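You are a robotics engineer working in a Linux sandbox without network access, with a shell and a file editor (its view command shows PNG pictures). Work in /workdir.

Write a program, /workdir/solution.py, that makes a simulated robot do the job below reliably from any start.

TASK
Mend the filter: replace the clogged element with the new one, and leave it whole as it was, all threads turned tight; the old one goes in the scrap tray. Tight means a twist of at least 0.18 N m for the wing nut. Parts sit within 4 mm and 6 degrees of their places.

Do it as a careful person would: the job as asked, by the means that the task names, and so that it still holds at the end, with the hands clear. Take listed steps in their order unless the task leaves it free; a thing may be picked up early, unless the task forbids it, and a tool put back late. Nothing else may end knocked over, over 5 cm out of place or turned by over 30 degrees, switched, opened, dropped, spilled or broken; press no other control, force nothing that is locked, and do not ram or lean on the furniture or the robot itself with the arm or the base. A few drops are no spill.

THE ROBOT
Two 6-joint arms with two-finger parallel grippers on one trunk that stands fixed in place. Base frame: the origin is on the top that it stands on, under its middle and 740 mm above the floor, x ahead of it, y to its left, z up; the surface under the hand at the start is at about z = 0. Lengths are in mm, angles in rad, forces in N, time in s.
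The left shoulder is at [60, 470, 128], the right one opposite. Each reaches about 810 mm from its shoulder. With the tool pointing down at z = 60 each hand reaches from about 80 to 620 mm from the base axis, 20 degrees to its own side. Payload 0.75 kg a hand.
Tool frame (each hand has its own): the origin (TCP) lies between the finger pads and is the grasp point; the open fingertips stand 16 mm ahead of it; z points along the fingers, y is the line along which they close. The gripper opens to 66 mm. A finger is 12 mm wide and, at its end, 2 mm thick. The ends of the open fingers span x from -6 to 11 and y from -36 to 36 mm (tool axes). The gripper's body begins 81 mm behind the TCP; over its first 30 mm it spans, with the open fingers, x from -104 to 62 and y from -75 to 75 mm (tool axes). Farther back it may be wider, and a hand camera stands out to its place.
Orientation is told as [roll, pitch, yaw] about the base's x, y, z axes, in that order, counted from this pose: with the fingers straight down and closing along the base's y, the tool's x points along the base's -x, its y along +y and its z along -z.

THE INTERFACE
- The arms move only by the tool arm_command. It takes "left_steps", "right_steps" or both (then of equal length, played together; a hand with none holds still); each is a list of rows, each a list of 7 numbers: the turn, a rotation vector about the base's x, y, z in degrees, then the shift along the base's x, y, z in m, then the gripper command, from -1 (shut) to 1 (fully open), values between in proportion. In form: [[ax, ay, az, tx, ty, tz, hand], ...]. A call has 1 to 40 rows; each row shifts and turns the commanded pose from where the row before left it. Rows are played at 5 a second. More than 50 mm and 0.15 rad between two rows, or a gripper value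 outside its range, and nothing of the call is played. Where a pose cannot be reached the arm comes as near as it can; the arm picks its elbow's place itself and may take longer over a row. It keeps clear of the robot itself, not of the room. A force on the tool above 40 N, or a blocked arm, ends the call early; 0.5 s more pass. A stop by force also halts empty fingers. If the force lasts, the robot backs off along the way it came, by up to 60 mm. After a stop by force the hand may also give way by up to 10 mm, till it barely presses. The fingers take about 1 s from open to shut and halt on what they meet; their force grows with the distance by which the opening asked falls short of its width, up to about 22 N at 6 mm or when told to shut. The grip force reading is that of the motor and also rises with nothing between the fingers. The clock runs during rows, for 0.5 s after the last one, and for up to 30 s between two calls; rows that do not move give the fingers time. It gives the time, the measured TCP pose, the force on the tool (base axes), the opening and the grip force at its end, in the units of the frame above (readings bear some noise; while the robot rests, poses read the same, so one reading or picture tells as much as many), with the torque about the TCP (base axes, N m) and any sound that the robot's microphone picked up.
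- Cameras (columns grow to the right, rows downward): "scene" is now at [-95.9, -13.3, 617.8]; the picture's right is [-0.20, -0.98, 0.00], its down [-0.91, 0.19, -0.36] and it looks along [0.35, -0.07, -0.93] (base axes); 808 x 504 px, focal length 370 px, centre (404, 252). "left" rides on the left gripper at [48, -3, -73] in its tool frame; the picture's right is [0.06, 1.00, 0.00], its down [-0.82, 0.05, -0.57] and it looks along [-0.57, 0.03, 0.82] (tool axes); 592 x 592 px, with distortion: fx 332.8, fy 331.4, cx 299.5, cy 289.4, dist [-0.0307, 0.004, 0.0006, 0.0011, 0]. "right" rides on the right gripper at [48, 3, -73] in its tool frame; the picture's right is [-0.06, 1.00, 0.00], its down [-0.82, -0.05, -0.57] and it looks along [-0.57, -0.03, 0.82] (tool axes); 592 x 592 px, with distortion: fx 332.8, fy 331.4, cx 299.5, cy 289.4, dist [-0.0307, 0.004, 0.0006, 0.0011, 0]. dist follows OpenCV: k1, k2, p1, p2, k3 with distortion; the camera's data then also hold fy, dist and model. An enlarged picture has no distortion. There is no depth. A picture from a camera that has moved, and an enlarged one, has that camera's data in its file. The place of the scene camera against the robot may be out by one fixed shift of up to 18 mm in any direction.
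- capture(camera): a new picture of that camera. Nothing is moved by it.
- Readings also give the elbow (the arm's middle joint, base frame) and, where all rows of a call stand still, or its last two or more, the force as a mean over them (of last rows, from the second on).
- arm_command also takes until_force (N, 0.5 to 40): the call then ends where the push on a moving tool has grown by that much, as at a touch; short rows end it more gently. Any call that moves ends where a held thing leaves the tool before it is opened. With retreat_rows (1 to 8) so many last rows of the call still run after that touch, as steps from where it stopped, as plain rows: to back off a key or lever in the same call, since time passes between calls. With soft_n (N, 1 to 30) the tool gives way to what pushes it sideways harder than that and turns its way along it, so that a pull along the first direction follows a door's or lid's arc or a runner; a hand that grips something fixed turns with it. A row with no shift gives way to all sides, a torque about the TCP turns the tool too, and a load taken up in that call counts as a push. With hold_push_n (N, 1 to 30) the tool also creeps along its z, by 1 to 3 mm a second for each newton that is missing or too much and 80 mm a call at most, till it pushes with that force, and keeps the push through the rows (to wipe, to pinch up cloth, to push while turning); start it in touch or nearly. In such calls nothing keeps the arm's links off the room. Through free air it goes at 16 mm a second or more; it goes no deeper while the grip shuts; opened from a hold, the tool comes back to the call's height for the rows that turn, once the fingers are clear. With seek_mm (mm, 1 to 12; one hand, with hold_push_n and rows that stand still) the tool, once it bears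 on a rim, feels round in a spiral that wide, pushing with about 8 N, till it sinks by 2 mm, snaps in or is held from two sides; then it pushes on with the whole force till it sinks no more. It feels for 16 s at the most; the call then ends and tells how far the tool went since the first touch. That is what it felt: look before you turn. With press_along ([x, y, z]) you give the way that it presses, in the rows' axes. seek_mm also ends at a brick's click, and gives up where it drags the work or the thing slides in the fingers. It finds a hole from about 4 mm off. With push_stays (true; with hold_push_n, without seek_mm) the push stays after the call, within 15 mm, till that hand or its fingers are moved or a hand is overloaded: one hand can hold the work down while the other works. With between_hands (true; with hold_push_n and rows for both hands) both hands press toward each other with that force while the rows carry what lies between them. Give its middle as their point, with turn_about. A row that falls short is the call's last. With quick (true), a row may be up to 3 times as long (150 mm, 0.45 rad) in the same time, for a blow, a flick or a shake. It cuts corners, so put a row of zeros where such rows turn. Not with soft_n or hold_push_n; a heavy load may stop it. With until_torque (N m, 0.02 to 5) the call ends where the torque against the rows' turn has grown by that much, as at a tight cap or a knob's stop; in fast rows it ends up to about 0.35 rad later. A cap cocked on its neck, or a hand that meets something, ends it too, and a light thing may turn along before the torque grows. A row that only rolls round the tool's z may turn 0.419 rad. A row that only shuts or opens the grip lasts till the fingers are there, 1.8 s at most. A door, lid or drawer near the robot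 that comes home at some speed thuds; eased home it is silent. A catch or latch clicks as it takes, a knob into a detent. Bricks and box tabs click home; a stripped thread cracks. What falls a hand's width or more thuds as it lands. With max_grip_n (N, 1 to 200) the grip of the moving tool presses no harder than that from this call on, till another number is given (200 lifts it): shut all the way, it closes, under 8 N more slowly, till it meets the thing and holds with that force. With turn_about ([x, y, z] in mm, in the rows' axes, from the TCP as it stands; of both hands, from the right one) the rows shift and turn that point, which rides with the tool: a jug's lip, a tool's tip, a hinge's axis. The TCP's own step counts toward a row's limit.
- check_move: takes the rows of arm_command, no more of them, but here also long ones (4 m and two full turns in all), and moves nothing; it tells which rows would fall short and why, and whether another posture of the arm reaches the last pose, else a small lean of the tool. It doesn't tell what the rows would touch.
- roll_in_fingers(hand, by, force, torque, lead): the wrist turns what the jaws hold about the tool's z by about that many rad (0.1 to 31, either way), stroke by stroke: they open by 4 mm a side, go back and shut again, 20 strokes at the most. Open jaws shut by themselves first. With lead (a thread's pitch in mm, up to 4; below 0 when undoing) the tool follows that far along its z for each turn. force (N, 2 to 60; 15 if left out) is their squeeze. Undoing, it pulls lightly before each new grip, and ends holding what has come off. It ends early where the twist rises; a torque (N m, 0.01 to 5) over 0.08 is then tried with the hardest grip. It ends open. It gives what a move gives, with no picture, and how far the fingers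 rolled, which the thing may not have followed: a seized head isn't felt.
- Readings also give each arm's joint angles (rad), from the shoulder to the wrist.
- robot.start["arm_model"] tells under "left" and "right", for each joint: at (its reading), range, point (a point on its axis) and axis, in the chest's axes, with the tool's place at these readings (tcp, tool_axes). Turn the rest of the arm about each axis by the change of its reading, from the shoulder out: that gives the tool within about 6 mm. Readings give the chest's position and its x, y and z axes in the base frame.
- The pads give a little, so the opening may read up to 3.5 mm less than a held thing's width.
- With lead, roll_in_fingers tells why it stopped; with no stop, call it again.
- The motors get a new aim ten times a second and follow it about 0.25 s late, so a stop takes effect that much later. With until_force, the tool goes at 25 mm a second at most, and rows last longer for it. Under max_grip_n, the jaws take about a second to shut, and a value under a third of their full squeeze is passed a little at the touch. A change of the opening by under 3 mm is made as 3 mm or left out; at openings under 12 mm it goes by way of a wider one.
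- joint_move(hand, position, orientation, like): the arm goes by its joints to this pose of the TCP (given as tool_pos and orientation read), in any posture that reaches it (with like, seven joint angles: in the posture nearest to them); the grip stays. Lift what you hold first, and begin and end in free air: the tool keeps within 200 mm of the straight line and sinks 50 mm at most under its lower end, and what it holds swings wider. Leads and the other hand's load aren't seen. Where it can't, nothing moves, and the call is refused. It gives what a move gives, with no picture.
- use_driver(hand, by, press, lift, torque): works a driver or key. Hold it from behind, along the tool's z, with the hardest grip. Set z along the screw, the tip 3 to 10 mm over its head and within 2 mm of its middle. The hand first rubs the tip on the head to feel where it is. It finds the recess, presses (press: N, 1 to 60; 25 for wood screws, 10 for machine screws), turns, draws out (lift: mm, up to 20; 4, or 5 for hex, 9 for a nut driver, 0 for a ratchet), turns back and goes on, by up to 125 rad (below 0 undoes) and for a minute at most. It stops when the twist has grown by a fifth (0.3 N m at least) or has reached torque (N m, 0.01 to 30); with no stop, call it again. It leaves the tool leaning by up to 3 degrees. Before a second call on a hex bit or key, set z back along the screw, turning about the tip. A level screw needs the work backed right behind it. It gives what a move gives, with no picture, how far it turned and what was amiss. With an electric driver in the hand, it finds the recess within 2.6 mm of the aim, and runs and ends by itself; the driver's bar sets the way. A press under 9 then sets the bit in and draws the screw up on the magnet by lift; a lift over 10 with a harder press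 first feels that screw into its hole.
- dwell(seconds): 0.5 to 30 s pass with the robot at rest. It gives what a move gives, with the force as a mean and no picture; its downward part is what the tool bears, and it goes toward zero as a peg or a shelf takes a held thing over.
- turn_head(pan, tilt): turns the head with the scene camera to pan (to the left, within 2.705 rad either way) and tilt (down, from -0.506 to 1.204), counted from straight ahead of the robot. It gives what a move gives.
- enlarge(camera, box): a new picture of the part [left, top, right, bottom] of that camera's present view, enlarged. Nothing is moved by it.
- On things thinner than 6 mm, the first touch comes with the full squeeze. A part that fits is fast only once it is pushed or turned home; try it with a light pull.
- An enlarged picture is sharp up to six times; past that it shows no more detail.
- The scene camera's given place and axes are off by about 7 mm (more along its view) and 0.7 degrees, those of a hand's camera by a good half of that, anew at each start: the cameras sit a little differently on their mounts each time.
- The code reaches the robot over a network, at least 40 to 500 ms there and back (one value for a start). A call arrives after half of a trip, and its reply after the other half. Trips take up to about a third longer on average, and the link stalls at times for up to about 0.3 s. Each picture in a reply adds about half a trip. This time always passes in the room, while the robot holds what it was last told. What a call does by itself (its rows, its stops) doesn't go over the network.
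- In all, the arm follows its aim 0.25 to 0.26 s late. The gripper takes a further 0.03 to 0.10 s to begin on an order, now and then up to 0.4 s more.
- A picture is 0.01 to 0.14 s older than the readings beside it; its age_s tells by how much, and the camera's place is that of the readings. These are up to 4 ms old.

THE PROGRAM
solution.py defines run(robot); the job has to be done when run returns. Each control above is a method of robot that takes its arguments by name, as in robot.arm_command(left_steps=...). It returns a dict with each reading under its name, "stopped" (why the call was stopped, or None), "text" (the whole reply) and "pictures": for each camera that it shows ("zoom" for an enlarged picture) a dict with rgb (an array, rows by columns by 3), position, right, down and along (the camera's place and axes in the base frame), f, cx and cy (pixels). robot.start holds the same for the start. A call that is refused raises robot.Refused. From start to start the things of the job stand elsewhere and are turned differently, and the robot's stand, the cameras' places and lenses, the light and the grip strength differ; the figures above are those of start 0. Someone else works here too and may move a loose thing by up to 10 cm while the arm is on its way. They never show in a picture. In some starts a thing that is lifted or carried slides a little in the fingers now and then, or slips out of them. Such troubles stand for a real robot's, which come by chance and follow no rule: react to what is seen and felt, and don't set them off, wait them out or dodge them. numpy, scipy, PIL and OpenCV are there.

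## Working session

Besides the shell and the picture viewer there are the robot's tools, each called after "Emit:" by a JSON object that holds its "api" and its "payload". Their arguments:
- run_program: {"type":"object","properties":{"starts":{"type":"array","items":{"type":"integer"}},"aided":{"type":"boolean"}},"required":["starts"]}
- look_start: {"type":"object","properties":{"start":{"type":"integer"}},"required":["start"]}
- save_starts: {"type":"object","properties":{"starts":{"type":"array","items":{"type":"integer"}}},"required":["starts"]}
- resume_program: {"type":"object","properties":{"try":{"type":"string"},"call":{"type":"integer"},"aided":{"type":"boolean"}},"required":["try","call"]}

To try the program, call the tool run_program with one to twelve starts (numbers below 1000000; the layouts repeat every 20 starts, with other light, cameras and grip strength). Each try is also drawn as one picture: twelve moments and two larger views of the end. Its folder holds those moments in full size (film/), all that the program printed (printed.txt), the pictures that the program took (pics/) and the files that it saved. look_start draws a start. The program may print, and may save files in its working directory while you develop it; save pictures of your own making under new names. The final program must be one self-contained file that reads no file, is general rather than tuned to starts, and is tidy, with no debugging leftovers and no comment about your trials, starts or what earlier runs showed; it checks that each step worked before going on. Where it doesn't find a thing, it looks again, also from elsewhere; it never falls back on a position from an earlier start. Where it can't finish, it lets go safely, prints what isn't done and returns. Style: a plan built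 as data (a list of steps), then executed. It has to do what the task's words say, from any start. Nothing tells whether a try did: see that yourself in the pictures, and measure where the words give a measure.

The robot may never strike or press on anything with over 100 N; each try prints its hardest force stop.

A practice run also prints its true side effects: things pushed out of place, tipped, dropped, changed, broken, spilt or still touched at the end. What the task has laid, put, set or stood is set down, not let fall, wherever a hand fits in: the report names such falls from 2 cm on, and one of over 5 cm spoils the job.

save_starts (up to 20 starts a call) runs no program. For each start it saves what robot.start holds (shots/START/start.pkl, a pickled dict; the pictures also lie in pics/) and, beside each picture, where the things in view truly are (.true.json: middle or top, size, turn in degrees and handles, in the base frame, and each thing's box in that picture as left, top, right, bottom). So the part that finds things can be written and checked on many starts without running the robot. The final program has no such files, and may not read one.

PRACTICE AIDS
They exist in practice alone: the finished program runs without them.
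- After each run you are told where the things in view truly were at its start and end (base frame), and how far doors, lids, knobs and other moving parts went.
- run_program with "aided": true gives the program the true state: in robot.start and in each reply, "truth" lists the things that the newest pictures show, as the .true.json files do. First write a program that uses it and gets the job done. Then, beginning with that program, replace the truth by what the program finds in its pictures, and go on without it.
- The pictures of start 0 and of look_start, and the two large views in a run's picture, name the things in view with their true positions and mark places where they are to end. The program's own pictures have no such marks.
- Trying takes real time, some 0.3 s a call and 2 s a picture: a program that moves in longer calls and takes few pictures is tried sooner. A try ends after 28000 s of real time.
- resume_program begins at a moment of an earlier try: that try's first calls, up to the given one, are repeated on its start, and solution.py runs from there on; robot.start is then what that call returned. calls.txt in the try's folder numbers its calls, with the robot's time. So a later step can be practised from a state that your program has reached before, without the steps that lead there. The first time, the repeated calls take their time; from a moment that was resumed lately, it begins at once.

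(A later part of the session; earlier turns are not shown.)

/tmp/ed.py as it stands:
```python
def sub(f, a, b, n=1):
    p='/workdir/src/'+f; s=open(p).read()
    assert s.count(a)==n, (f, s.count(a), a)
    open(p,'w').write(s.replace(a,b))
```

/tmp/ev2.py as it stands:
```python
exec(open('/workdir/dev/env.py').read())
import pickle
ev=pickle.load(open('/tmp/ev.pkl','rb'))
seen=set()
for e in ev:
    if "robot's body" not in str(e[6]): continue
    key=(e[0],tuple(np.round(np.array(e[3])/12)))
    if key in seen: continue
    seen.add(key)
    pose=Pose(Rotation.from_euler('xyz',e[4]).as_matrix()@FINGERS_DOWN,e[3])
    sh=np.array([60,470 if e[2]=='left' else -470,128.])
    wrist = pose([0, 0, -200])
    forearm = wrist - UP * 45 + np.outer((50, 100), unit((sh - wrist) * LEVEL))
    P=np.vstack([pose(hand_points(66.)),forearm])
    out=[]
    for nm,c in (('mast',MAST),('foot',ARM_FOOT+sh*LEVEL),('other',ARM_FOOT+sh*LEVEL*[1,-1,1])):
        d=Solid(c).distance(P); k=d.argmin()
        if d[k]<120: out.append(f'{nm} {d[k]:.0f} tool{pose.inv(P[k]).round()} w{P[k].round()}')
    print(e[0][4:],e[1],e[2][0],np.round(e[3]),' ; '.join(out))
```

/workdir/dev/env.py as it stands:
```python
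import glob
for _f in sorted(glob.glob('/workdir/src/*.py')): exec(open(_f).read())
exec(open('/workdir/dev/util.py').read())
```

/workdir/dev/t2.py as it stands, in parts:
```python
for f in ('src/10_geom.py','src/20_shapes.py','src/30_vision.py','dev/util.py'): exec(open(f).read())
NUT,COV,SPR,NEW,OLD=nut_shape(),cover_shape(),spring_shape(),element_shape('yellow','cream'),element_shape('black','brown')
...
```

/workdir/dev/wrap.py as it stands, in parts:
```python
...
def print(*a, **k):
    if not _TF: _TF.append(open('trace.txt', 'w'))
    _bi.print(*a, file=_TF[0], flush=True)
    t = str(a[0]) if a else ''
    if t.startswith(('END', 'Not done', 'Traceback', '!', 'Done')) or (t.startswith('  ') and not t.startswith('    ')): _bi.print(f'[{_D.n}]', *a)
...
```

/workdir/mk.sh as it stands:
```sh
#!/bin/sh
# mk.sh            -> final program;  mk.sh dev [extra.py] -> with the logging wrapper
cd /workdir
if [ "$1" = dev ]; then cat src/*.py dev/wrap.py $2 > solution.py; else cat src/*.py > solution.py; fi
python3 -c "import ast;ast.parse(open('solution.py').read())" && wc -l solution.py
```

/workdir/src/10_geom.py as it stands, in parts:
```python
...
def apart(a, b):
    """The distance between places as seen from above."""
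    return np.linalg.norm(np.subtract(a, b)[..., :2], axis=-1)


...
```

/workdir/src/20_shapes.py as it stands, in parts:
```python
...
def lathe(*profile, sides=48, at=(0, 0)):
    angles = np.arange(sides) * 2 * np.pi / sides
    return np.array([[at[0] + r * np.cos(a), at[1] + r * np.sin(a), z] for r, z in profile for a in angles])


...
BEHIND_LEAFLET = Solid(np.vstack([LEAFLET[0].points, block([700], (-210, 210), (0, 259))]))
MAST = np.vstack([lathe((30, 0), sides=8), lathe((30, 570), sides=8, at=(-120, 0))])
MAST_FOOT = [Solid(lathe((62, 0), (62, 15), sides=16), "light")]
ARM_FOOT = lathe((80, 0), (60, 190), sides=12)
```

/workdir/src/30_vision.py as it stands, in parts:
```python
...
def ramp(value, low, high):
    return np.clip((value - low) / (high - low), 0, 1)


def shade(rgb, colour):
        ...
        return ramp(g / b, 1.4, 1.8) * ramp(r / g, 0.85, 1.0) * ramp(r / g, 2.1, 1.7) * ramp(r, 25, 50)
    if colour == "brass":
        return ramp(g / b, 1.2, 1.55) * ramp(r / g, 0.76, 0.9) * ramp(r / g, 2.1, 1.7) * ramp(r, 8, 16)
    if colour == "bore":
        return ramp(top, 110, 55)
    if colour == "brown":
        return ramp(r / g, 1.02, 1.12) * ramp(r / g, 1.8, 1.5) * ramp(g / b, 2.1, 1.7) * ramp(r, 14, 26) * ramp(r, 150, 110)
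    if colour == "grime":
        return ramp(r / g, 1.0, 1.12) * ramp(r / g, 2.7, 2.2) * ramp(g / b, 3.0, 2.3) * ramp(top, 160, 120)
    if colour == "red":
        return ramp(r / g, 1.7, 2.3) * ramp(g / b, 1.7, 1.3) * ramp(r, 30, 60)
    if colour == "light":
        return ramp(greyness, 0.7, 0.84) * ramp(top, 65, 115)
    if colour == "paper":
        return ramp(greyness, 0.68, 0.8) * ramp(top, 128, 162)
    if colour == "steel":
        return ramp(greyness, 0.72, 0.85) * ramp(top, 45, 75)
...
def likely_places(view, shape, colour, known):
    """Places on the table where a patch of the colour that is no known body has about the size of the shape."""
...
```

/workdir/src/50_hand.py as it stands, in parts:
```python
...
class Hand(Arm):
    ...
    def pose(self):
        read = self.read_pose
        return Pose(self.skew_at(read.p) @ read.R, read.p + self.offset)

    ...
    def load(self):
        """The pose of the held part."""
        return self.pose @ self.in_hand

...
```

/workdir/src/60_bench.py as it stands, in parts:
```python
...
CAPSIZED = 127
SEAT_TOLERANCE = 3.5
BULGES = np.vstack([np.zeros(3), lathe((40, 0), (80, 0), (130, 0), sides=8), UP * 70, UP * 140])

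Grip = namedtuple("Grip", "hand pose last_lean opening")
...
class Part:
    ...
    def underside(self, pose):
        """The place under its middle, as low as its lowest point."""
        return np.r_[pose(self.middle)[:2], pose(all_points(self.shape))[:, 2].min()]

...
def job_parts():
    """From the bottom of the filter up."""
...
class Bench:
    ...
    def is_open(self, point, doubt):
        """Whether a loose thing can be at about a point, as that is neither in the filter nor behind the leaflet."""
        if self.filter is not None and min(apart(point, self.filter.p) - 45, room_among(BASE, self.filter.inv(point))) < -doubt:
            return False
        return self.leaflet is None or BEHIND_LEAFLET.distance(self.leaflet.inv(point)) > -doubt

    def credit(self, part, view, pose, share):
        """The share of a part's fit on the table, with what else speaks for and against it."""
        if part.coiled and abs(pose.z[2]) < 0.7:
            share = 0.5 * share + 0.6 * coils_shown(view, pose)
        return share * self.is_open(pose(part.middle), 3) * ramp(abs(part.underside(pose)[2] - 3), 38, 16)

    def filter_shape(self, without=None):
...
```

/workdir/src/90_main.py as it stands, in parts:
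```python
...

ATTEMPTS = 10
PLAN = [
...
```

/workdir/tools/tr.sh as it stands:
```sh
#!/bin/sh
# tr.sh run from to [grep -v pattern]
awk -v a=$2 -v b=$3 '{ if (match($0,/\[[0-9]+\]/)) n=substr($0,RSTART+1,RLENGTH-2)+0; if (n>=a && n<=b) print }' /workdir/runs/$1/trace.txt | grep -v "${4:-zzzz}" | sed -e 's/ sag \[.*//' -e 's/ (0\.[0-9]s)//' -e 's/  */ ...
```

```bash
cd /workdir && cat > /tmp/grime_lp.py <<'E'
exec(open('/workdir/dev/env.py').read())
_sh=shade
def shade(rgb,c):
    r,g,b=np.moveaxis(rgb+5.0,-1,0); top=np.maximum(np.maximum(r,g),b)
    if c=='C': return ramp(r/g,0.9,1.05)*ramp(r-1.25*g,42,14)*ramp(g/b,3.0,2.3)*ramp(top,150,110)
    if c=='D': return ramp(r/g,0.95,1.08)*ramp(r-1.25*g,50,15)*ramp(g/b,3.0,2.3)*ramp(top,140,100)
    if c=='E': return ramp(r/g,0.97,1.1)*ramp(r-1.25*g,42,14)*ramp(g/b,3.0,2.3)*ramp(top,150,110)
    return _sh(rgb,c)
part=job_parts()['clogged element']; tot={}
for d in sorted(glob.glob('runs/02[1-9]_*')):
    if not os.path.exists(d+'/log.pkl') or 'DROP clogged' not in open(d+'/trace.txt').read(): continue
    log=pickle.load(open(d+'/log.pkl','rb')); L=[r for r in log if r['name'] in('capture','enlarge')]
    F=sorted([f for f in glob.glob(d+'/pics/*.png') if not os.path.basename(f).startswith('000')], key=lambda f:int(os.path.basename(f).split('_')[0]))
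    k=0; row={}
    for r,f in zip(L,F):
        if r['name']!='capture' or r['args']['camera']!='scene': continue
        t=[t for t in r.get('truth') or [] if t['name']=='clogged element' and t['foot_top_z'][0]<20]
        if not t or k>=5: continue
        k+=1; v=load(f)
        for c in ('grime','C','D','E'):
            P=likely_places(v,part.loose_shape,c,[]); e=[apart(p,np.r_[t[0]['centre'][:2],0]) for p in P]
            hit=[i for i,x in enumerate(e) if x<45]
            row.setdefault(c,[]).append(f"{hit[0] if hit else '-'}/{len(P)}"); tot[c]=tot.get(c,0)+bool(hit and hit[0]<5)
    print(d[5:],'  '.join(c+': '+' '.join(x) for c,x in row.items()))
print(tot)
E
python3 /tmp/grime_lp.py
```

```text
021_start10 grime: -/2 -/2 -/2 -/2 -/2  C: -/11 -/7 -/8 -/10 -/10  D: -/3 -/4 -/3 -/4 -/4  E: -/4 -/1 -/2 -/3 -/3
021_start19 grime: 0/2 0/2 0/2 0/3 0/4  C: 1/3 1/3 1/3 0/5 0/5  D: 0/8 0/7 0/7 1/7 1/10  E: 0/3 0/3 0/3 0/7 0/6
021_start6 grime: 0/3 0/5 0/5 0/2 0/4  C: 0/5 0/8 0/7 0/6 0/9  D: 0/8 0/6 0/7 1/8 0/9  E: 0/3 0/4 0/5 0/3 0/4
021_start7 grime: 0/4 0/6 0/7 0/5 0/7  C: 0/6 0/6 0/7 0/6 0/7  D: 0/14 0/14 0/14 0/16 0/15  E: 0/9 0/6 0/11 0/9 0/9
021_start8 grime: -/1 -/2 -/0 -/1 -/1  C: -/4 -/5 -/5 -/4 -/3  D: -/8 -/6 -/3 -/9 -/9  E: -/4 -/4 -/2 -/4 -/5
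022_start10 grime: -/3 -/4 -/4 0/4 0/4  C: -/8 -/9 -/8 2/16 1/14  D: 0/3 0/4 0/5 2/5 2/7  E: 0/3 0/2 0/4 1/3 1/4
022_start16 grime: -/0 -/1 -/1 -/1 -/1  C: -/3 -/5 -/4 -/3 -/3  D: 2/10 3/8 3/8 5/13 -/8  E: -/4 -/6 -/4 -/4 -/3
022_start19 grime: 0/1 0/2 0/1 0/3 0/2  C: 1/2 1/2 1/3 0/3 1/5  D: 0/8 1/9 0/9 2/9 2/10  E: 0/3 0/2 0/2 1/5 0/6
022_start25 grime: -/4 -/4 -/2 -/3 0/6  C: -/4 -/7 -/7 -/8 -/7  D: -/10 -/11 -/11 -/8 -/10  E: -/4 -/6 -/5 -/5 -/5
022_start31 
022_start6 grime: -/2 -/0 -/0 -/0 -/0  C: -/4 -/2 -/1 0/8 0/6  D: 1/8 0/8 -/4 1/7 1/9  E: -/2 -/1 -/1 0/4 0/3
022_start7 grime: -/3 -/4 -/4 0/5 0/7  C: -/6 -/5 -/6 0/7 1/9  D: -/14 -/13 -/11 1/15 1/16  E: -/11 -/8 -/10 0/8 0/11
029_start100 grime: 0/11 1/9 0/12 0/8 1/8  C: 1/8 1/8 1/9 1/8 1/9  D: 1/8 1/6 1/7 0/7 0/7  E: 1/14 0/11 0/11 3/16 0/16
029_start104 grime: -/0 -/0 -/1 -/2 -/2  C: -/8 -/10 -/8 -/10 -/9  D: 3/10 2/8 2/10 2/9 2/9  E: 2/5 2/5 2/4 2/5 2/5
029_start105 grime: 1/6 1/6 0/5 -/1 -/1  C: 2/10 3/9 3/10 -/11 -/11  D: 5/7 3/7 3/7 -/5 -/5  E: 2/4 2/5 3/6 -/3 -/4
029_start106 grime: 0/2 0/2 0/2 0/3 0/3  C: 0/4 1/6 0/4 0/5 0/5  D: 0/4 1/4 0/1 0/3 0/4  E: 0/3 0/2 0/3 1/4 1/4
029_start111 grime: 0/3 0/3  C: 0/3 0/3  D: 1/10 1/10  E: 0/6 0/7
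029_start117 grime: 0/2 0/2 0/2 0/2 0/2  C: 0/14 1/19 1/13 0/7 0/8  D: 2/5 1/5 1/4 0/2 0/3  E: 0/4 0/5 0/4 0/5 0/5
029_start119 grime: 0/5 0/5 0/6 -/0 -/4  C: -/5 -/4 -/5 -/3 -/2  D: -/6 -/7 -/4 -/4 -/7  E: 2/14 1/10 3/12 -/6 -/7
{'grime': 48, 'C': 46, 'D': 58, 'E': 57}
```

```bash
cd /workdir && python3 dev/plan.py > /tmp/plan_before.txt; python3 - <<'E'
exec(open('/tmp/ed.py').read())
sub('30_vision.py','return ramp(r / g, 1.0, 1.12) * ramp(r / g, 2.7, 2.2) * ramp(g / b, 3.0, 2.3) * ramp(top, 160, 120)',
 'return ramp(r / g, 0.97, 1.1) * ramp(r - 1.25 * g, 42, 14) * ramp(g / b, 3.0, 2.3) * ramp(top, 150, 110)')
sub('20_shapes.py','MAST = np.vstack([lathe((30, 0), sides=8), lathe((30, 570), sides=8, at=(-120, 0))])','MAST = np.vstack([lathe((42, 0), sides=8), lathe((42, 570), sides=8, at=(-110, 0))])')
sub('20_shapes.py','ARM_FOOT = lathe((80, 0), (60, 190), sides=12)','ARM_FOOT = lathe((90, 0), (90, 200), sides=12)')
E
python3 dev/plan.py > /tmp/plan_after.txt; paste -d'\n' /tmp/plan_before.txt /tmp/plan_after.txt | cut -c1-200; python3 /tmp/ev2.py | awk '{for(i=1;i<=NF;i++) if($i=="mast"||$i=="foot") printf "%s%s ", substr($i,1,1), $(i+1)}'
```

```text
0 [ 150. -100.] |win r0c1>(0,-140)t0 |cov r0c0>(180,-280)t0 |spr r0c0>(-40,-240)t0 |clo l21 |new r0 |spr r0 |cov r0 |win r0 5.9s
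0 [ 150. -100.] |win r0c2>(0,-140)t0 |cov r0c0>(180,-280)t0 |spr r0c0>(-40,-240)t0 |clo l21 |new r0 |spr r0 |cov r0 |win r0 6.4s
1 [150.   0.] |win l0c5>(-20,120)t0 |cov r0c1>(-20,-140)t0 |spr r0c9>(220,-140)t0 |clo l0 |new r0 |spr r0 |cov r0 |win l0 2.5s
1 [150.   0.] |win l0c2>(-20,140)t0 |cov r0c1>(-20,-160)t0 |spr r0c9>(220,-140)t0 |clo l0 |new r0 |spr r0 |cov r0 |win l0 1.9s
2 [250. 100.] |win l0c0>(100,100)t0 |cov l0c0>(80,220)t0 |spr l0c11>(240,240)t0 |clo l0 |new r0c0>(120,-20)t0 l0 |spr l0 |cov l0 |win l0 2.4s
2 [250. 100.] |win l0c0>(100,100)t0 |cov l0c0>(80,220)t0 |spr l0c11>(240,240)t0 |clo l0 |new r0c0>(120,-20)t0 l0 |spr l0 |cov l0 |win l0 2.3s
3 [150.   0.] |win l0c5>(-20,120)t0 |cov r0c1>(-20,-140)t0 |spr r0c3>(240,-140)t0 |clo l0 |new r0 |spr r0 |cov r0 |win l0 1.9s
3 [150.   0.] |win l0c2>(-20,140)t0 |cov r0c1>(-20,-160)t0 |spr r0c3>(240,-140)t0 |clo l0 |new r0 |spr r0 |cov r0 |win l0 2.1s
4 [250.   0.] |win l0c0>(100,80)t0 |cov r0c0>(220,-200)t0 |spr l0c11>(240,140)t0 |clo l0 |new r0 |spr l0 |cov r0 |win r0 2.0s
4 [250.   0.] |win l0c0>(100,100)t0 |cov r0c0>(220,-200)t0 |spr l0c11>(240,140)t0 |clo l0 |new l0 |spr l0 |cov r0 |win l0 2.0s
5 [250.   0.] |win l0c0>(100,80)t0 |cov r0c0>(200,-220)t0 |spr l0c11>(240,140)t0 |clo l0 |new r0 |spr l0 |cov r0 |win r0 2.8s
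5 [250.   0.] |win l0c0>(100,100)t0 |cov r0c0>(200,-220)t0 |spr l0c11>(240,140)t0 |clo l0 |new r0 |spr l0 |cov r0 |win l0 2.2s
6 [250.  50.] |win l0c0>(100,80)t0 |cov l0c0>(60,200)t0 |spr l0c10>(180,180)t0 |clo l0 |new r14 |spr l0 |cov l0 |win l0 3.1s
6 [250.  50.] |win l0c0>(100,100)t0 |cov l0c0>(60,220)t0 |spr l0c10>(180,180)t0 |clo l0 |new r14 |spr l0 |cov l0 |win l0 3.3s
7 [200.   0.] |win r0c0>(200,-180)t0 |cov r0c1>(40,-120)t0 |spr r0c9>(140,-140)t0 |clo l0 |new r0 |spr r0 |cov r0 |win r0 1.8s
7 [200.   0.] |win r0c0>(200,-180)t0 |cov r0c1>(40,-140)t0 |spr r0c9>(140,-140)t0 |clo l0 |new r0 |spr r0 |cov r0 |win r0 1.9s
8 [300. 100.] |win l0c1>(160,100)t0 |cov l0c0>(120,240)t0 |spr l0c12>(300,240)t0 |clo l0 |new l7 |spr l0 |cov l0 |win l0 1.6s
8 [300. 100.] |win l0c1>(160,100)t0 |cov l0c0>(120,240)t0 |spr l0c12>(300,240)t0 |clo l0 |new l7 |spr l0 |cov l0 |win l0 1.7s
9 [250.   0.] |win r0c0>(100,-80)t0 |cov l0c0>(100,80)t0 |spr l0c11>(240,140)t0 |clo l0 |new r0 |spr l0 |cov l0 |win l0 2.1s
9 [250.   0.] |win r0c0>(240,-180)t0 |cov l0c0>(100,100)t0 |spr l0c11>(240,140)t0 |clo l0 |new r0 |spr l0 |cov l0 |win r0 2.2s
10 [250. -50.] |win r0c0>(100,-80)t0 |cov r0c0>(140,-240)t0 |spr r0c7>(140,-140)t0 |clo l14 |new r0 |spr r0 |cov r0 |win r0 3.8s
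10 [250. -50.] |win r0c0>(100,-100)t0 |cov r0c0>(140,-240)t0 |spr r0c9>(140,-40)t0 |clo l14 |new r0 |spr r0 |cov r0 |win r0 3.7s
11 [200.   0.] |win l0c1>(40,120)t0 |cov l0c0>(380,220)t0 |spr l0c11>(200,140)t0 |clo l0 |new r0 |spr l0 |cov l0 |win l0 1.9s
11 [200.   0.] |win l0c3>(40,120)t0 |cov l0c0>(380,220)t0 |spr l0c11>(200,140)t0 |clo l0 |new r0 |spr l0 |cov l0 |win l0 2.0s
12 [200.   0.] |win r0c0>(200,-180)t0 |cov l0c1>(20,140)t0 |spr r0c5>(120,-140)t0 |clo l0 |new r0 |spr r0 |cov l0 |win r0 2.0s
12 [200.   0.] |win r0c0>(200,-180)t0 |cov l0c1>(20,160)t0 |spr r0c5>(120,-140)t0 |clo l0 |new r0 |spr r0 |cov l0 |win r0 2.2s
13 [ 300. -100.] |win r0c0>(280,-280)t0 |cov r0c0>(140,-40)t0 |spr r0c3>(180,-280)t0 |clo l28 |new r0 |spr r0 |cov r0 |win r0 3.5s
13 [ 300. -100.] |win r0c0>(280,-280)t0 |cov r0c0>(140,-40)t0 |spr r0c3>(180,-280)t0 |clo l28 |new r0 |spr r0 |cov r0 |win r0 3.6s
14 [350. -50.] |win r0c0>(200,-100)t0 |cov r0c0>(400,-240)t0 |spr r0c2>(160,-200)t0 |clo l21 |new r0 |spr r0 |cov r0 |win r0 3.6s
14 [350. -50.] |win r0c0>(200,-100)t0 |cov r0c0>(400,-240)t0 |spr r0c2>(160,-200)t0 |clo l21 |new r0 |spr r0 |cov r0 |win r0 3.5s
15 [300. -50.] |win r0c0>(140,-80)t0 |cov r0c0>(140,-220)t0 |spr r0c2>(340,-260)t0 |clo l21 |new r0 |spr r0 |cov r0 |win r0 5.1s
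15 [300. -50.] |win r0c0>(140,-80)t0 |cov r0c0>(140,-220)t0 |spr r0c2>(340,-260)t0 |clo l21 |new r0 |spr r0 |cov r0 |win r0 5.0s
16 [350. -50.] |win r0c0>(200,-60)t0 |cov r0c0>(340,-240)t0 |spr r0c8>(240,-120)t0 |clo l21 |new r0 |spr r0 |cov r0 |win r0 3.8s
16 [350. -50.] |win r0c0>(200,-60)t0 |cov r0c0>(340,-240)t0 |spr r0c8>(240,-120)t0 |clo l21 |new r0 |spr r0 |cov r0 |win r0 3.4s
17 [200.   0.] |win r0c3>(220,-160)t0 |cov r0c1>(-20,-140)t0 |spr r0c0>(140,-240)t0 |clo l0 |new r0 |spr r0 |cov r0 |win r0 2.1s
17 [200.   0.] |win r0c3>(220,-160)t0 |cov r0c1>(-20,-160)t0 |spr r0c0>(140,-240)t0 |clo l0 |new r0 |spr r0 |cov r0 |win r0 1.8s
18 [250. -50.] |win r0c0>(100,-80)t0 |cov r0c0>(140,-240)t0 |spr r0c7>(140,-140)t0 |clo l14 |new r0 |spr r0 |cov r0 |win r0 3.6s
18 [250. -50.] |win r0c0>(100,-100)t0 |cov r0c0>(140,-240)t0 |spr r0c9>(140,-40)t0 |clo l14 |new r0 |spr r0 |cov r0 |win r0 3.6s
19 [200.   0.] |win l0c1>(40,120)t0 |cov l0c0>(380,200)t0 |spr l0c11>(200,140)t0 |clo l0 |new r0 |spr l0 |cov l0 |win l0 2.0s
19 [200.   0.] |win l0c3>(40,120)t0 |cov l0c0>(380,200)t0 |spr l0c11>(200,140)t0 |clo l0 |new r0 |spr l0 |cov l0 |win l0 1.8s
m-24 m-21 m-21 m-23 m-12 f29 f29 f28 f29 m-6 m2 m-27 m-7 m-22 m22 f11 m7 m6 m1 m1 m0 m3 m8 m13 m-7 f22 m11 m-3 m5 m6 m6 f2 f2 f2 f9 f57 
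```

```bash
cd /workdir && python3 - <<'E'
exec(open('/tmp/ed.py').read())
sub('60_bench.py','''        return share * self.is_open(pose(part.middle), 3) * ramp(abs(part.underside(pose)[2] - 3), 38, 16)
''','''        askew = min(abs(pose.tilt - tilt) for tilt in part.rest_tilts + (180,))
        share *= ramp(abs(part.underside(pose)[2] - 3), 38, 16) * (0.8 + 0.2 * ramp(askew, 10, 4))
        return share * self.is_open(pose(part.middle), 3) * (apart(pose.p, 0) < WORKING_RADIUS)
''')
sub('60_bench.py','SEAT_TOLERANCE = 3.5\n','SEAT_TOLERANCE = 3.5\nWORKING_RADIUS = 640\n')
sub('90_main.py','ATTEMPTS = 10','ATTEMPTS = 14')
E
grep -n 'get down beside the spring\|DROP spring' runs/029_start102/trace.txt runs/029_start117/trace.txt | cut -c1-150; grep -h 'get down beside' runs/029_start102/printed.txt; W=200 sh tools/tr.sh 029_start102 268 345 'search_'
```

```text
runs/029_start102/trace.txt:192:! DROP spring from [181.6 103.4 186.2]
runs/029_start102/trace.txt:301:  the fingers do not get down beside the spring
runs/029_start102/trace.txt:312:  the fingers do not get down beside the spring
runs/029_start102/trace.txt:323:  the fingers do not get down beside the spring
runs/029_start117/trace.txt:278:! DROP spring from [ 17.1 -92.9  96. ]
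runs/029_start117/trace.txt:612:  the fingers do not get down beside the spring
runs/029_start117/trace.txt:620:  the fingers do not get down beside the spring
[298]   the fingers do not get down beside the spring
[308]   the fingers do not get down beside the spring
[318]   the fingers do not get down beside the spring
 [288] 400s ease_to True miss [ 0.4 -0.6 1.3] l at [230.9 120.8 99. ] yaw -61 J6 0.03 o 54.5 F [ 1. -3.8 5.2] M [0.01, 0.02, -0.08] load [230.6 120.6 37.3] [-0.1 0. ] off [-22.1 22.6 -3.4]
 [289] 401s opening l at [231.2 121.2 98.5] yaw -61 J6 0.03 o 66.0 F [ 0.8 -0.9 1.8] M [0.05, 0.1, -0.06] load [231. 121.1 36.8] [-0.1 -0. ] off [-22.1 22.6 -3.4]
 [291] 403s pin share 0.92 moved [-0.5 0. -2.2] at [229.8 121. -2.2] tilt [-0. 0.2] yaw -0 
 [291] 403s sight new element share 0.76 moved [ 1.7 -0.6 -0.2] at [232.5 120.2 39.8] tilt [-1. 0.6] yaw -1 TRUE[291] [251.0, 100.0] z[40.0, 106.0] yaw12.0 tilt0
put the spring back
=== STEP 7 at call 291, t=402.6
 route spring [ 23.6 -30.5 14. ] tilt 90 yaw -38 None ('right', -44, -38)
 [292] 409s cross miss [-5. 0.9 4.2] l at [183.5 455.6 352.9] yaw -45 J6 -0.54 o 66.0 F [-1. -1.3 -3.2] M [-0.01, 0.02, 0.05] off [-21.5 22.4 -1.3]
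 [293] 415s cross miss [ 0.3 0.3 -2.6] r at [ 33.8 -37.9 95.4] yaw -38 J6 1.30 o 66.0 F [1.3 0.7 2.4] M [-0.07, 0.02, 0.01] off [-21.5 22.4 -1.3]
 [294] 415s sight spring share 0.45 moved [ -9.2 3.2 -15.2] at [ 13.8 -28.1 -0.4] tilt 96 yaw -31 TRUE[294] [45.0, -56.0] z[-5.0, 34.0] yaw-121.0 tilt90
 [294] 415s sight spring share 0.17 moved [-3.9 0.9 -5.3] at [ 26.2 -34.6 -5.3] tilt [-1.1 0.1] yaw 8 TRUE[294] [45.0, -56.0] z[-5.0, 34.0] yaw-121.0 tilt90
 [294] 415s sight spring share 0.43 moved [ -9. 3.4 -14.9] at [ 14. -28. -0.] tilt 96 yaw -30 TRUE[294] [45.0, -56.0] z[-5.0, 34.0] yaw-121.0 tilt90
 [295] 417s settle miss [ 0.4 0.2 -1.1] r at [ 27.4 -35.7 52.9] yaw -31 J6 1.11 o 66.0 F [-1.1 -5.3 0.7] M [-0.04, -0.05, -0.02] off [-21.5 22.4 -1.3]
 [296] 417s sight spring share 0.41 moved [ -3.7 1.3 -13.2] at [ 12.5 -28.4 1.7] tilt 97 yaw -30 TRUE[296] [45.0, -56.0] z[-5.0, 34.0] yaw-121.0 tilt90
 [297] 419s opening r at [ 26.9 -35.4 53.1] yaw -30 J6 1.11 o 43.9 F [-0.5 -4. 1. ] M [-0.05, -0.03, -0.04] off [-21.5 22.4 -1.3]
 [298] STOP None | [] [48.4, -57.8, 52.9] [-0.6, -2.1, 1.6] [0.07, 0.0, 0.01]
 [298] 420s ease_to False miss [ 1.3 0.7 32.9] r at [ 26.9 -35.4 51.6] yaw -30 J6 1.10 o 43.9 F [-0.6 -2.1 1.6] M [0.07, 0.0, 0.01] off [-21.5 22.4 -1.3]
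 the fingers do not get down beside the spring
 [299] 421s opening r at [ 26.6 -35.5 51.3] yaw -30 J6 1.10 o 55.9 F [ 0.5 -2.3 2.3] M [0.04, 0.05, 0.1] off [-21.5 22.4 -1.3]
 [302] 425s opening r at [ 48.7 -46.1 81.5] yaw -30 J6 1.15 o 66.0 F [-0.5 0.7 -1.2] M [0.0, 0.02, -0.03] off [-21.5 22.4 -1.3]
 route spring [ 14.7 -29.8 14. ] tilt 90 yaw -30 None ('right', -44, -30)
 [303] 428s cross miss [ 0.5 -1.2 0.5] r at [ 26.1 -37.3 98.5] yaw -30 J6 1.26 o 66.0 F [0.6 1.2 2. ] M [-0.07, 0.0, 0.05] off [-21.5 22.4 -1.3]
 [304] 428s sight spring share 0.49 moved [ 0.5 0.7 -12.2] at [ 15.3 -29.1 2.5] tilt 95 yaw -30 TRUE[304] [45.0, -56.0] z[-5.0, 34.0] yaw-121.0 tilt90
 [305] 430s settle miss [0.8 0.4 0. ] r at [ 28.2 -36. 54. ] yaw -30 J6 1.12 o 66.0 F [-0.3 0.7 2.1] M [-0.08, -0.01, 0.04] off [-21.5 22.4 -1.3]
 [306] 430s sight spring share 0.42 moved [ -4.2 1. -11.7] at [ 12.5 -29.1 3.2] tilt 97 yaw -30 TRUE[306] [45.0, -56.0] z[-5.0, 34.0] yaw-121.0 tilt90
 [307] 432s opening r at [ 28.1 -37.4 52. ] yaw -30 J6 1.11 o 43.9 F [0.3 2.9 1.1] M [-0.05, 0.02, 0.03] off [-21.5 22.4 -1.3]
 [308] STOP None | [] [49.7, -59.7, 51.6] [1.1, 0.5, 3.1] [-0.06, 0.05, 0.01]
 [308] 433s ease_to False miss [ 2.8 -0.7 31.6] r at [ 28.2 -37.3 50.3] yaw -30 J6 1.11 o 43.9 F [1.1 0.5 3.1] M [-0.06, 0.05, 0.01] off [-21.5 22.4 -1.3]
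 the fingers do not get down beside the spring
 [309] 434s opening r at [ 27. -37.5 49.3] yaw -30 J6 1.09 o 55.9 F [ 0. -0.2 -0.2] M [0.02, 0.03, 0.02] off [-21.5 22.4 -1.3]
 [312] 438s opening r at [ 48.9 -50.4 78. ] yaw -29 J6 1.11 o 66.0 F [0.8 2.1 0.2] M [-0.05, 0.07, 0.01] off [-21.5 22.4 -1.3]
 route spring [ 14.5 -30.3 14. ] tilt 90 yaw -30 None ('right', -44, -30)
 [313] 441s cross miss [-0.4 -0.7 -0.8] r at [ 25. -37.3 97.2] yaw -30 J6 1.24 o 66.0 F [0.6 1. 2.2] M [-0.09, 0.05, 0.02] off [-21.5 22.4 -1.3]
 [314] 441s sight spring share 0.43 moved [ 0.6 1.3 -12.3] at [ 15.2 -29. 2.3] tilt 94 yaw -30 TRUE[314] [45.0, -56.0] z[-5.0, 34.0] yaw-121.0 tilt90
 [315] 443s settle miss [ 1.2 -0.5 -0.5] r at [ 28.5 -36.9 53.5] yaw -31 J6 1.11 o 66.0 F [0.3 1. 1.9] M [-0.04, 0.03, 0.05] off [-21.5 22.4 -1.3]
 [316] 443s sight spring share 0.42 moved [ -4.5 1. -12.8] at [ 12.1 -29.1 2.2] tilt 97 yaw -31 TRUE[316] [45.0, -56.0] z[-5.0, 34.0] yaw-121.0 tilt90
 [317] 445s opening r at [ 28.6 -37. 53.2] yaw -31 J6 1.11 o 43.9 F [ 0. -0.4 1.9] M [0.0, 0.0, -0.09] off [-21.5 22.4 -1.3]
 [318] STOP None | [] [49.9, -59.6, 51.6] [0.3, -0.1, 2.6] [-0.06, 0.02, 0.06]
 [318] 446s ease_to False miss [ 3.2 -0.4 31.6] r at [ 28.4 -37.2 50.3] yaw -31 J6 1.11 o 43.9 F [ 0.3 -0.1 2.6] M [-0.06, 0.02, 0.06] off [-21.5 22.4 -1.3]
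 the fingers do not get down beside the spring
 [319] 447s opening r at [ 27.9 -37.4 50.1] yaw -31 J6 1.11 o 55.9 F [ 0.4 -0.1 1.9] M [0.01, 0.05, -0.09] off [-21.5 22.4 -1.3]
 [322] 451s opening r at [ 47. -51. 78.3] yaw -30 J6 1.14 o 66.0 F [-0.1 1. -1.5] M [-0.05, -0.07, -0.03] off [-21.5 22.4 -1.3]
 route spring [ 14.5 -30.4 14. ] tilt 90 yaw -31 None None
 route spring [ 14.5 -30.4 14. ] tilt 90 yaw -31 None ('left', -14, -31)
 [323] 457s cross miss [-1.5 0.7 0.3] r at [ 187. -409.4 349. ] yaw 45 J6 -0.54 o 66.0 F [-1.9 1.7 -3.8] M [0.06, -0.05, -0.04] off [-21.5 22.4 -1.3]
 [324] 463s cross miss [ 0.7 0.1 -7. ] l at [ 23.3 -35.2 76. ] yaw -31 J6 0.97 o 66.0 F [ 0.3 -1. 2.2] M [0.05, -0.04, 0.06] off [-21.5 22.4 -1.3]
 [325] 463s sight spring share 0.37 moved [ 6. -1.7 -14.9] at [ 21. -31.5 -1.7] tilt 84 yaw -37 TRUE[325] [45.0, -56.0] z[-5.0, 34.0] yaw-121.0 tilt90
 [325] 463s sight spring share 0.16 moved [ 7.5 -1.8 -8.7] at [ 29. -36.3 -8.7] tilt [-1.7 -0.1] yaw 2 TRUE[325] [45.0, -56.0] z[-5.0, 34.0] yaw-121.0 tilt90
 [325] 463s sight spring share 0.40 moved [ 5.9 -1.6 -14.6] at [ 20.8 -31.5 -1.4] tilt 84 yaw -36 TRUE[325] [45.0, -56.0] z[-5.0, 34.0] yaw-121.0 tilt90
 [328] 468s settle miss [ 1.2 -0.6 -1.9] l at [ 27.1 -37. 52.1] yaw -36 J6 0.87 o 66.0 F [ 1.4 -9.8 -0.6] M [-0.06, -0.01, -0.04] off [-21.5 22.4 -1.3]
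 [329] 468s sight spring share 0.32 moved [ 4. -1.3 -19.1] at [ 22.3 -32.1 -5.5] tilt 87 yaw -37 TRUE[329] [45.0, -56.0] z[-5.0, 34.0] yaw-121.0 tilt90
 [330] 469s opening l at [ 28.2 -35.9 52.6] yaw -36 J6 0.87 o 43.9 F [ 0.7 -2.8 -2.2] M [-0.06, -0.03, -0.05] off [-21.5 22.4 -1.3]
 [334] 474s ease_to True miss [ 0.5 -1. 1.1] l at [ 27.1 -37.7 21. ] yaw -36 J6 0.85 o 43.9 F [ 0.9 -0.1 1.9] M [0.1, 0.01, 0.07] off [-21.5 22.4 -1.3]
 [335] 475s settle miss [ 0.4 0.4 -1.2] l at [ 27. -36.3 18.7] yaw -36 J6 0.85 o 43.9 F [ 0.7 -2.7 1. ] M [0.08, 0.03, 0.03] off [-21.5 22.4 -1.3]
 [336] 475s sight spring share 0.28 moved [ 4.1 -1.5 -11.9] at [ 23.3 -32.4 0.8] tilt 81 yaw -39 TRUE[336] [45.0, -56.0] z[-5.0, 34.0] yaw-121.0 tilt90
 [339] 479s settle miss [ 0.3 -0.7 0.7] l at [ 27.9 -37.9 20.6] yaw -39 J6 0.81 o 43.9 F [0.4 7. 0.8] M [0.08, 0.03, 0.1] off [-21.5 22.4 -1.3]
 [342] 482s opening l at [ 29. -35.9 14.8] yaw -39 J6 0.81 o 26.9 F [-0.4 5.2 -0.3] M [0.0, 0.01, 0.01] off [-21.5 22.4 -1.3]
 [344] 484s see_load spring share 0.43 moved [-0. -0.5 5.3] at [ 9.3 -0.2 8.5] tilt 105 yaw 2 TRUE[344] [46.0, -53.0] z[22.0, 61.0] yaw-130.0 tilt89
 [344] 484s see_load spring share 0.55 moved [-0.5 4.3 7. ] at [ 8.2 4.2 11.8] tilt 116 yaw -0 TRUE[344] [46.0, -53.0] z[22.0, 61.0] yaw-130.0 tilt89
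 landing {'onward': True} (array([400., 360., 0.]), -14, 60)
 [345] 492s cross miss [-2. 1.1 0.3] l at [398.9 362.7 100.2] yaw 60 J6 1.19 o 26.9 F [-0.2 -1.9 2.1] M [0.06, 0.05, -0.03] load [393.9 354.2 99.4] [29.1 49.4] off [-21.5 22.4 -1.3]
```

```bash
cd /workdir && cp -r src /tmp/src_bak10 && sh mk.sh dev dev/x_drop.py
```

```text
1956 solution.py
```

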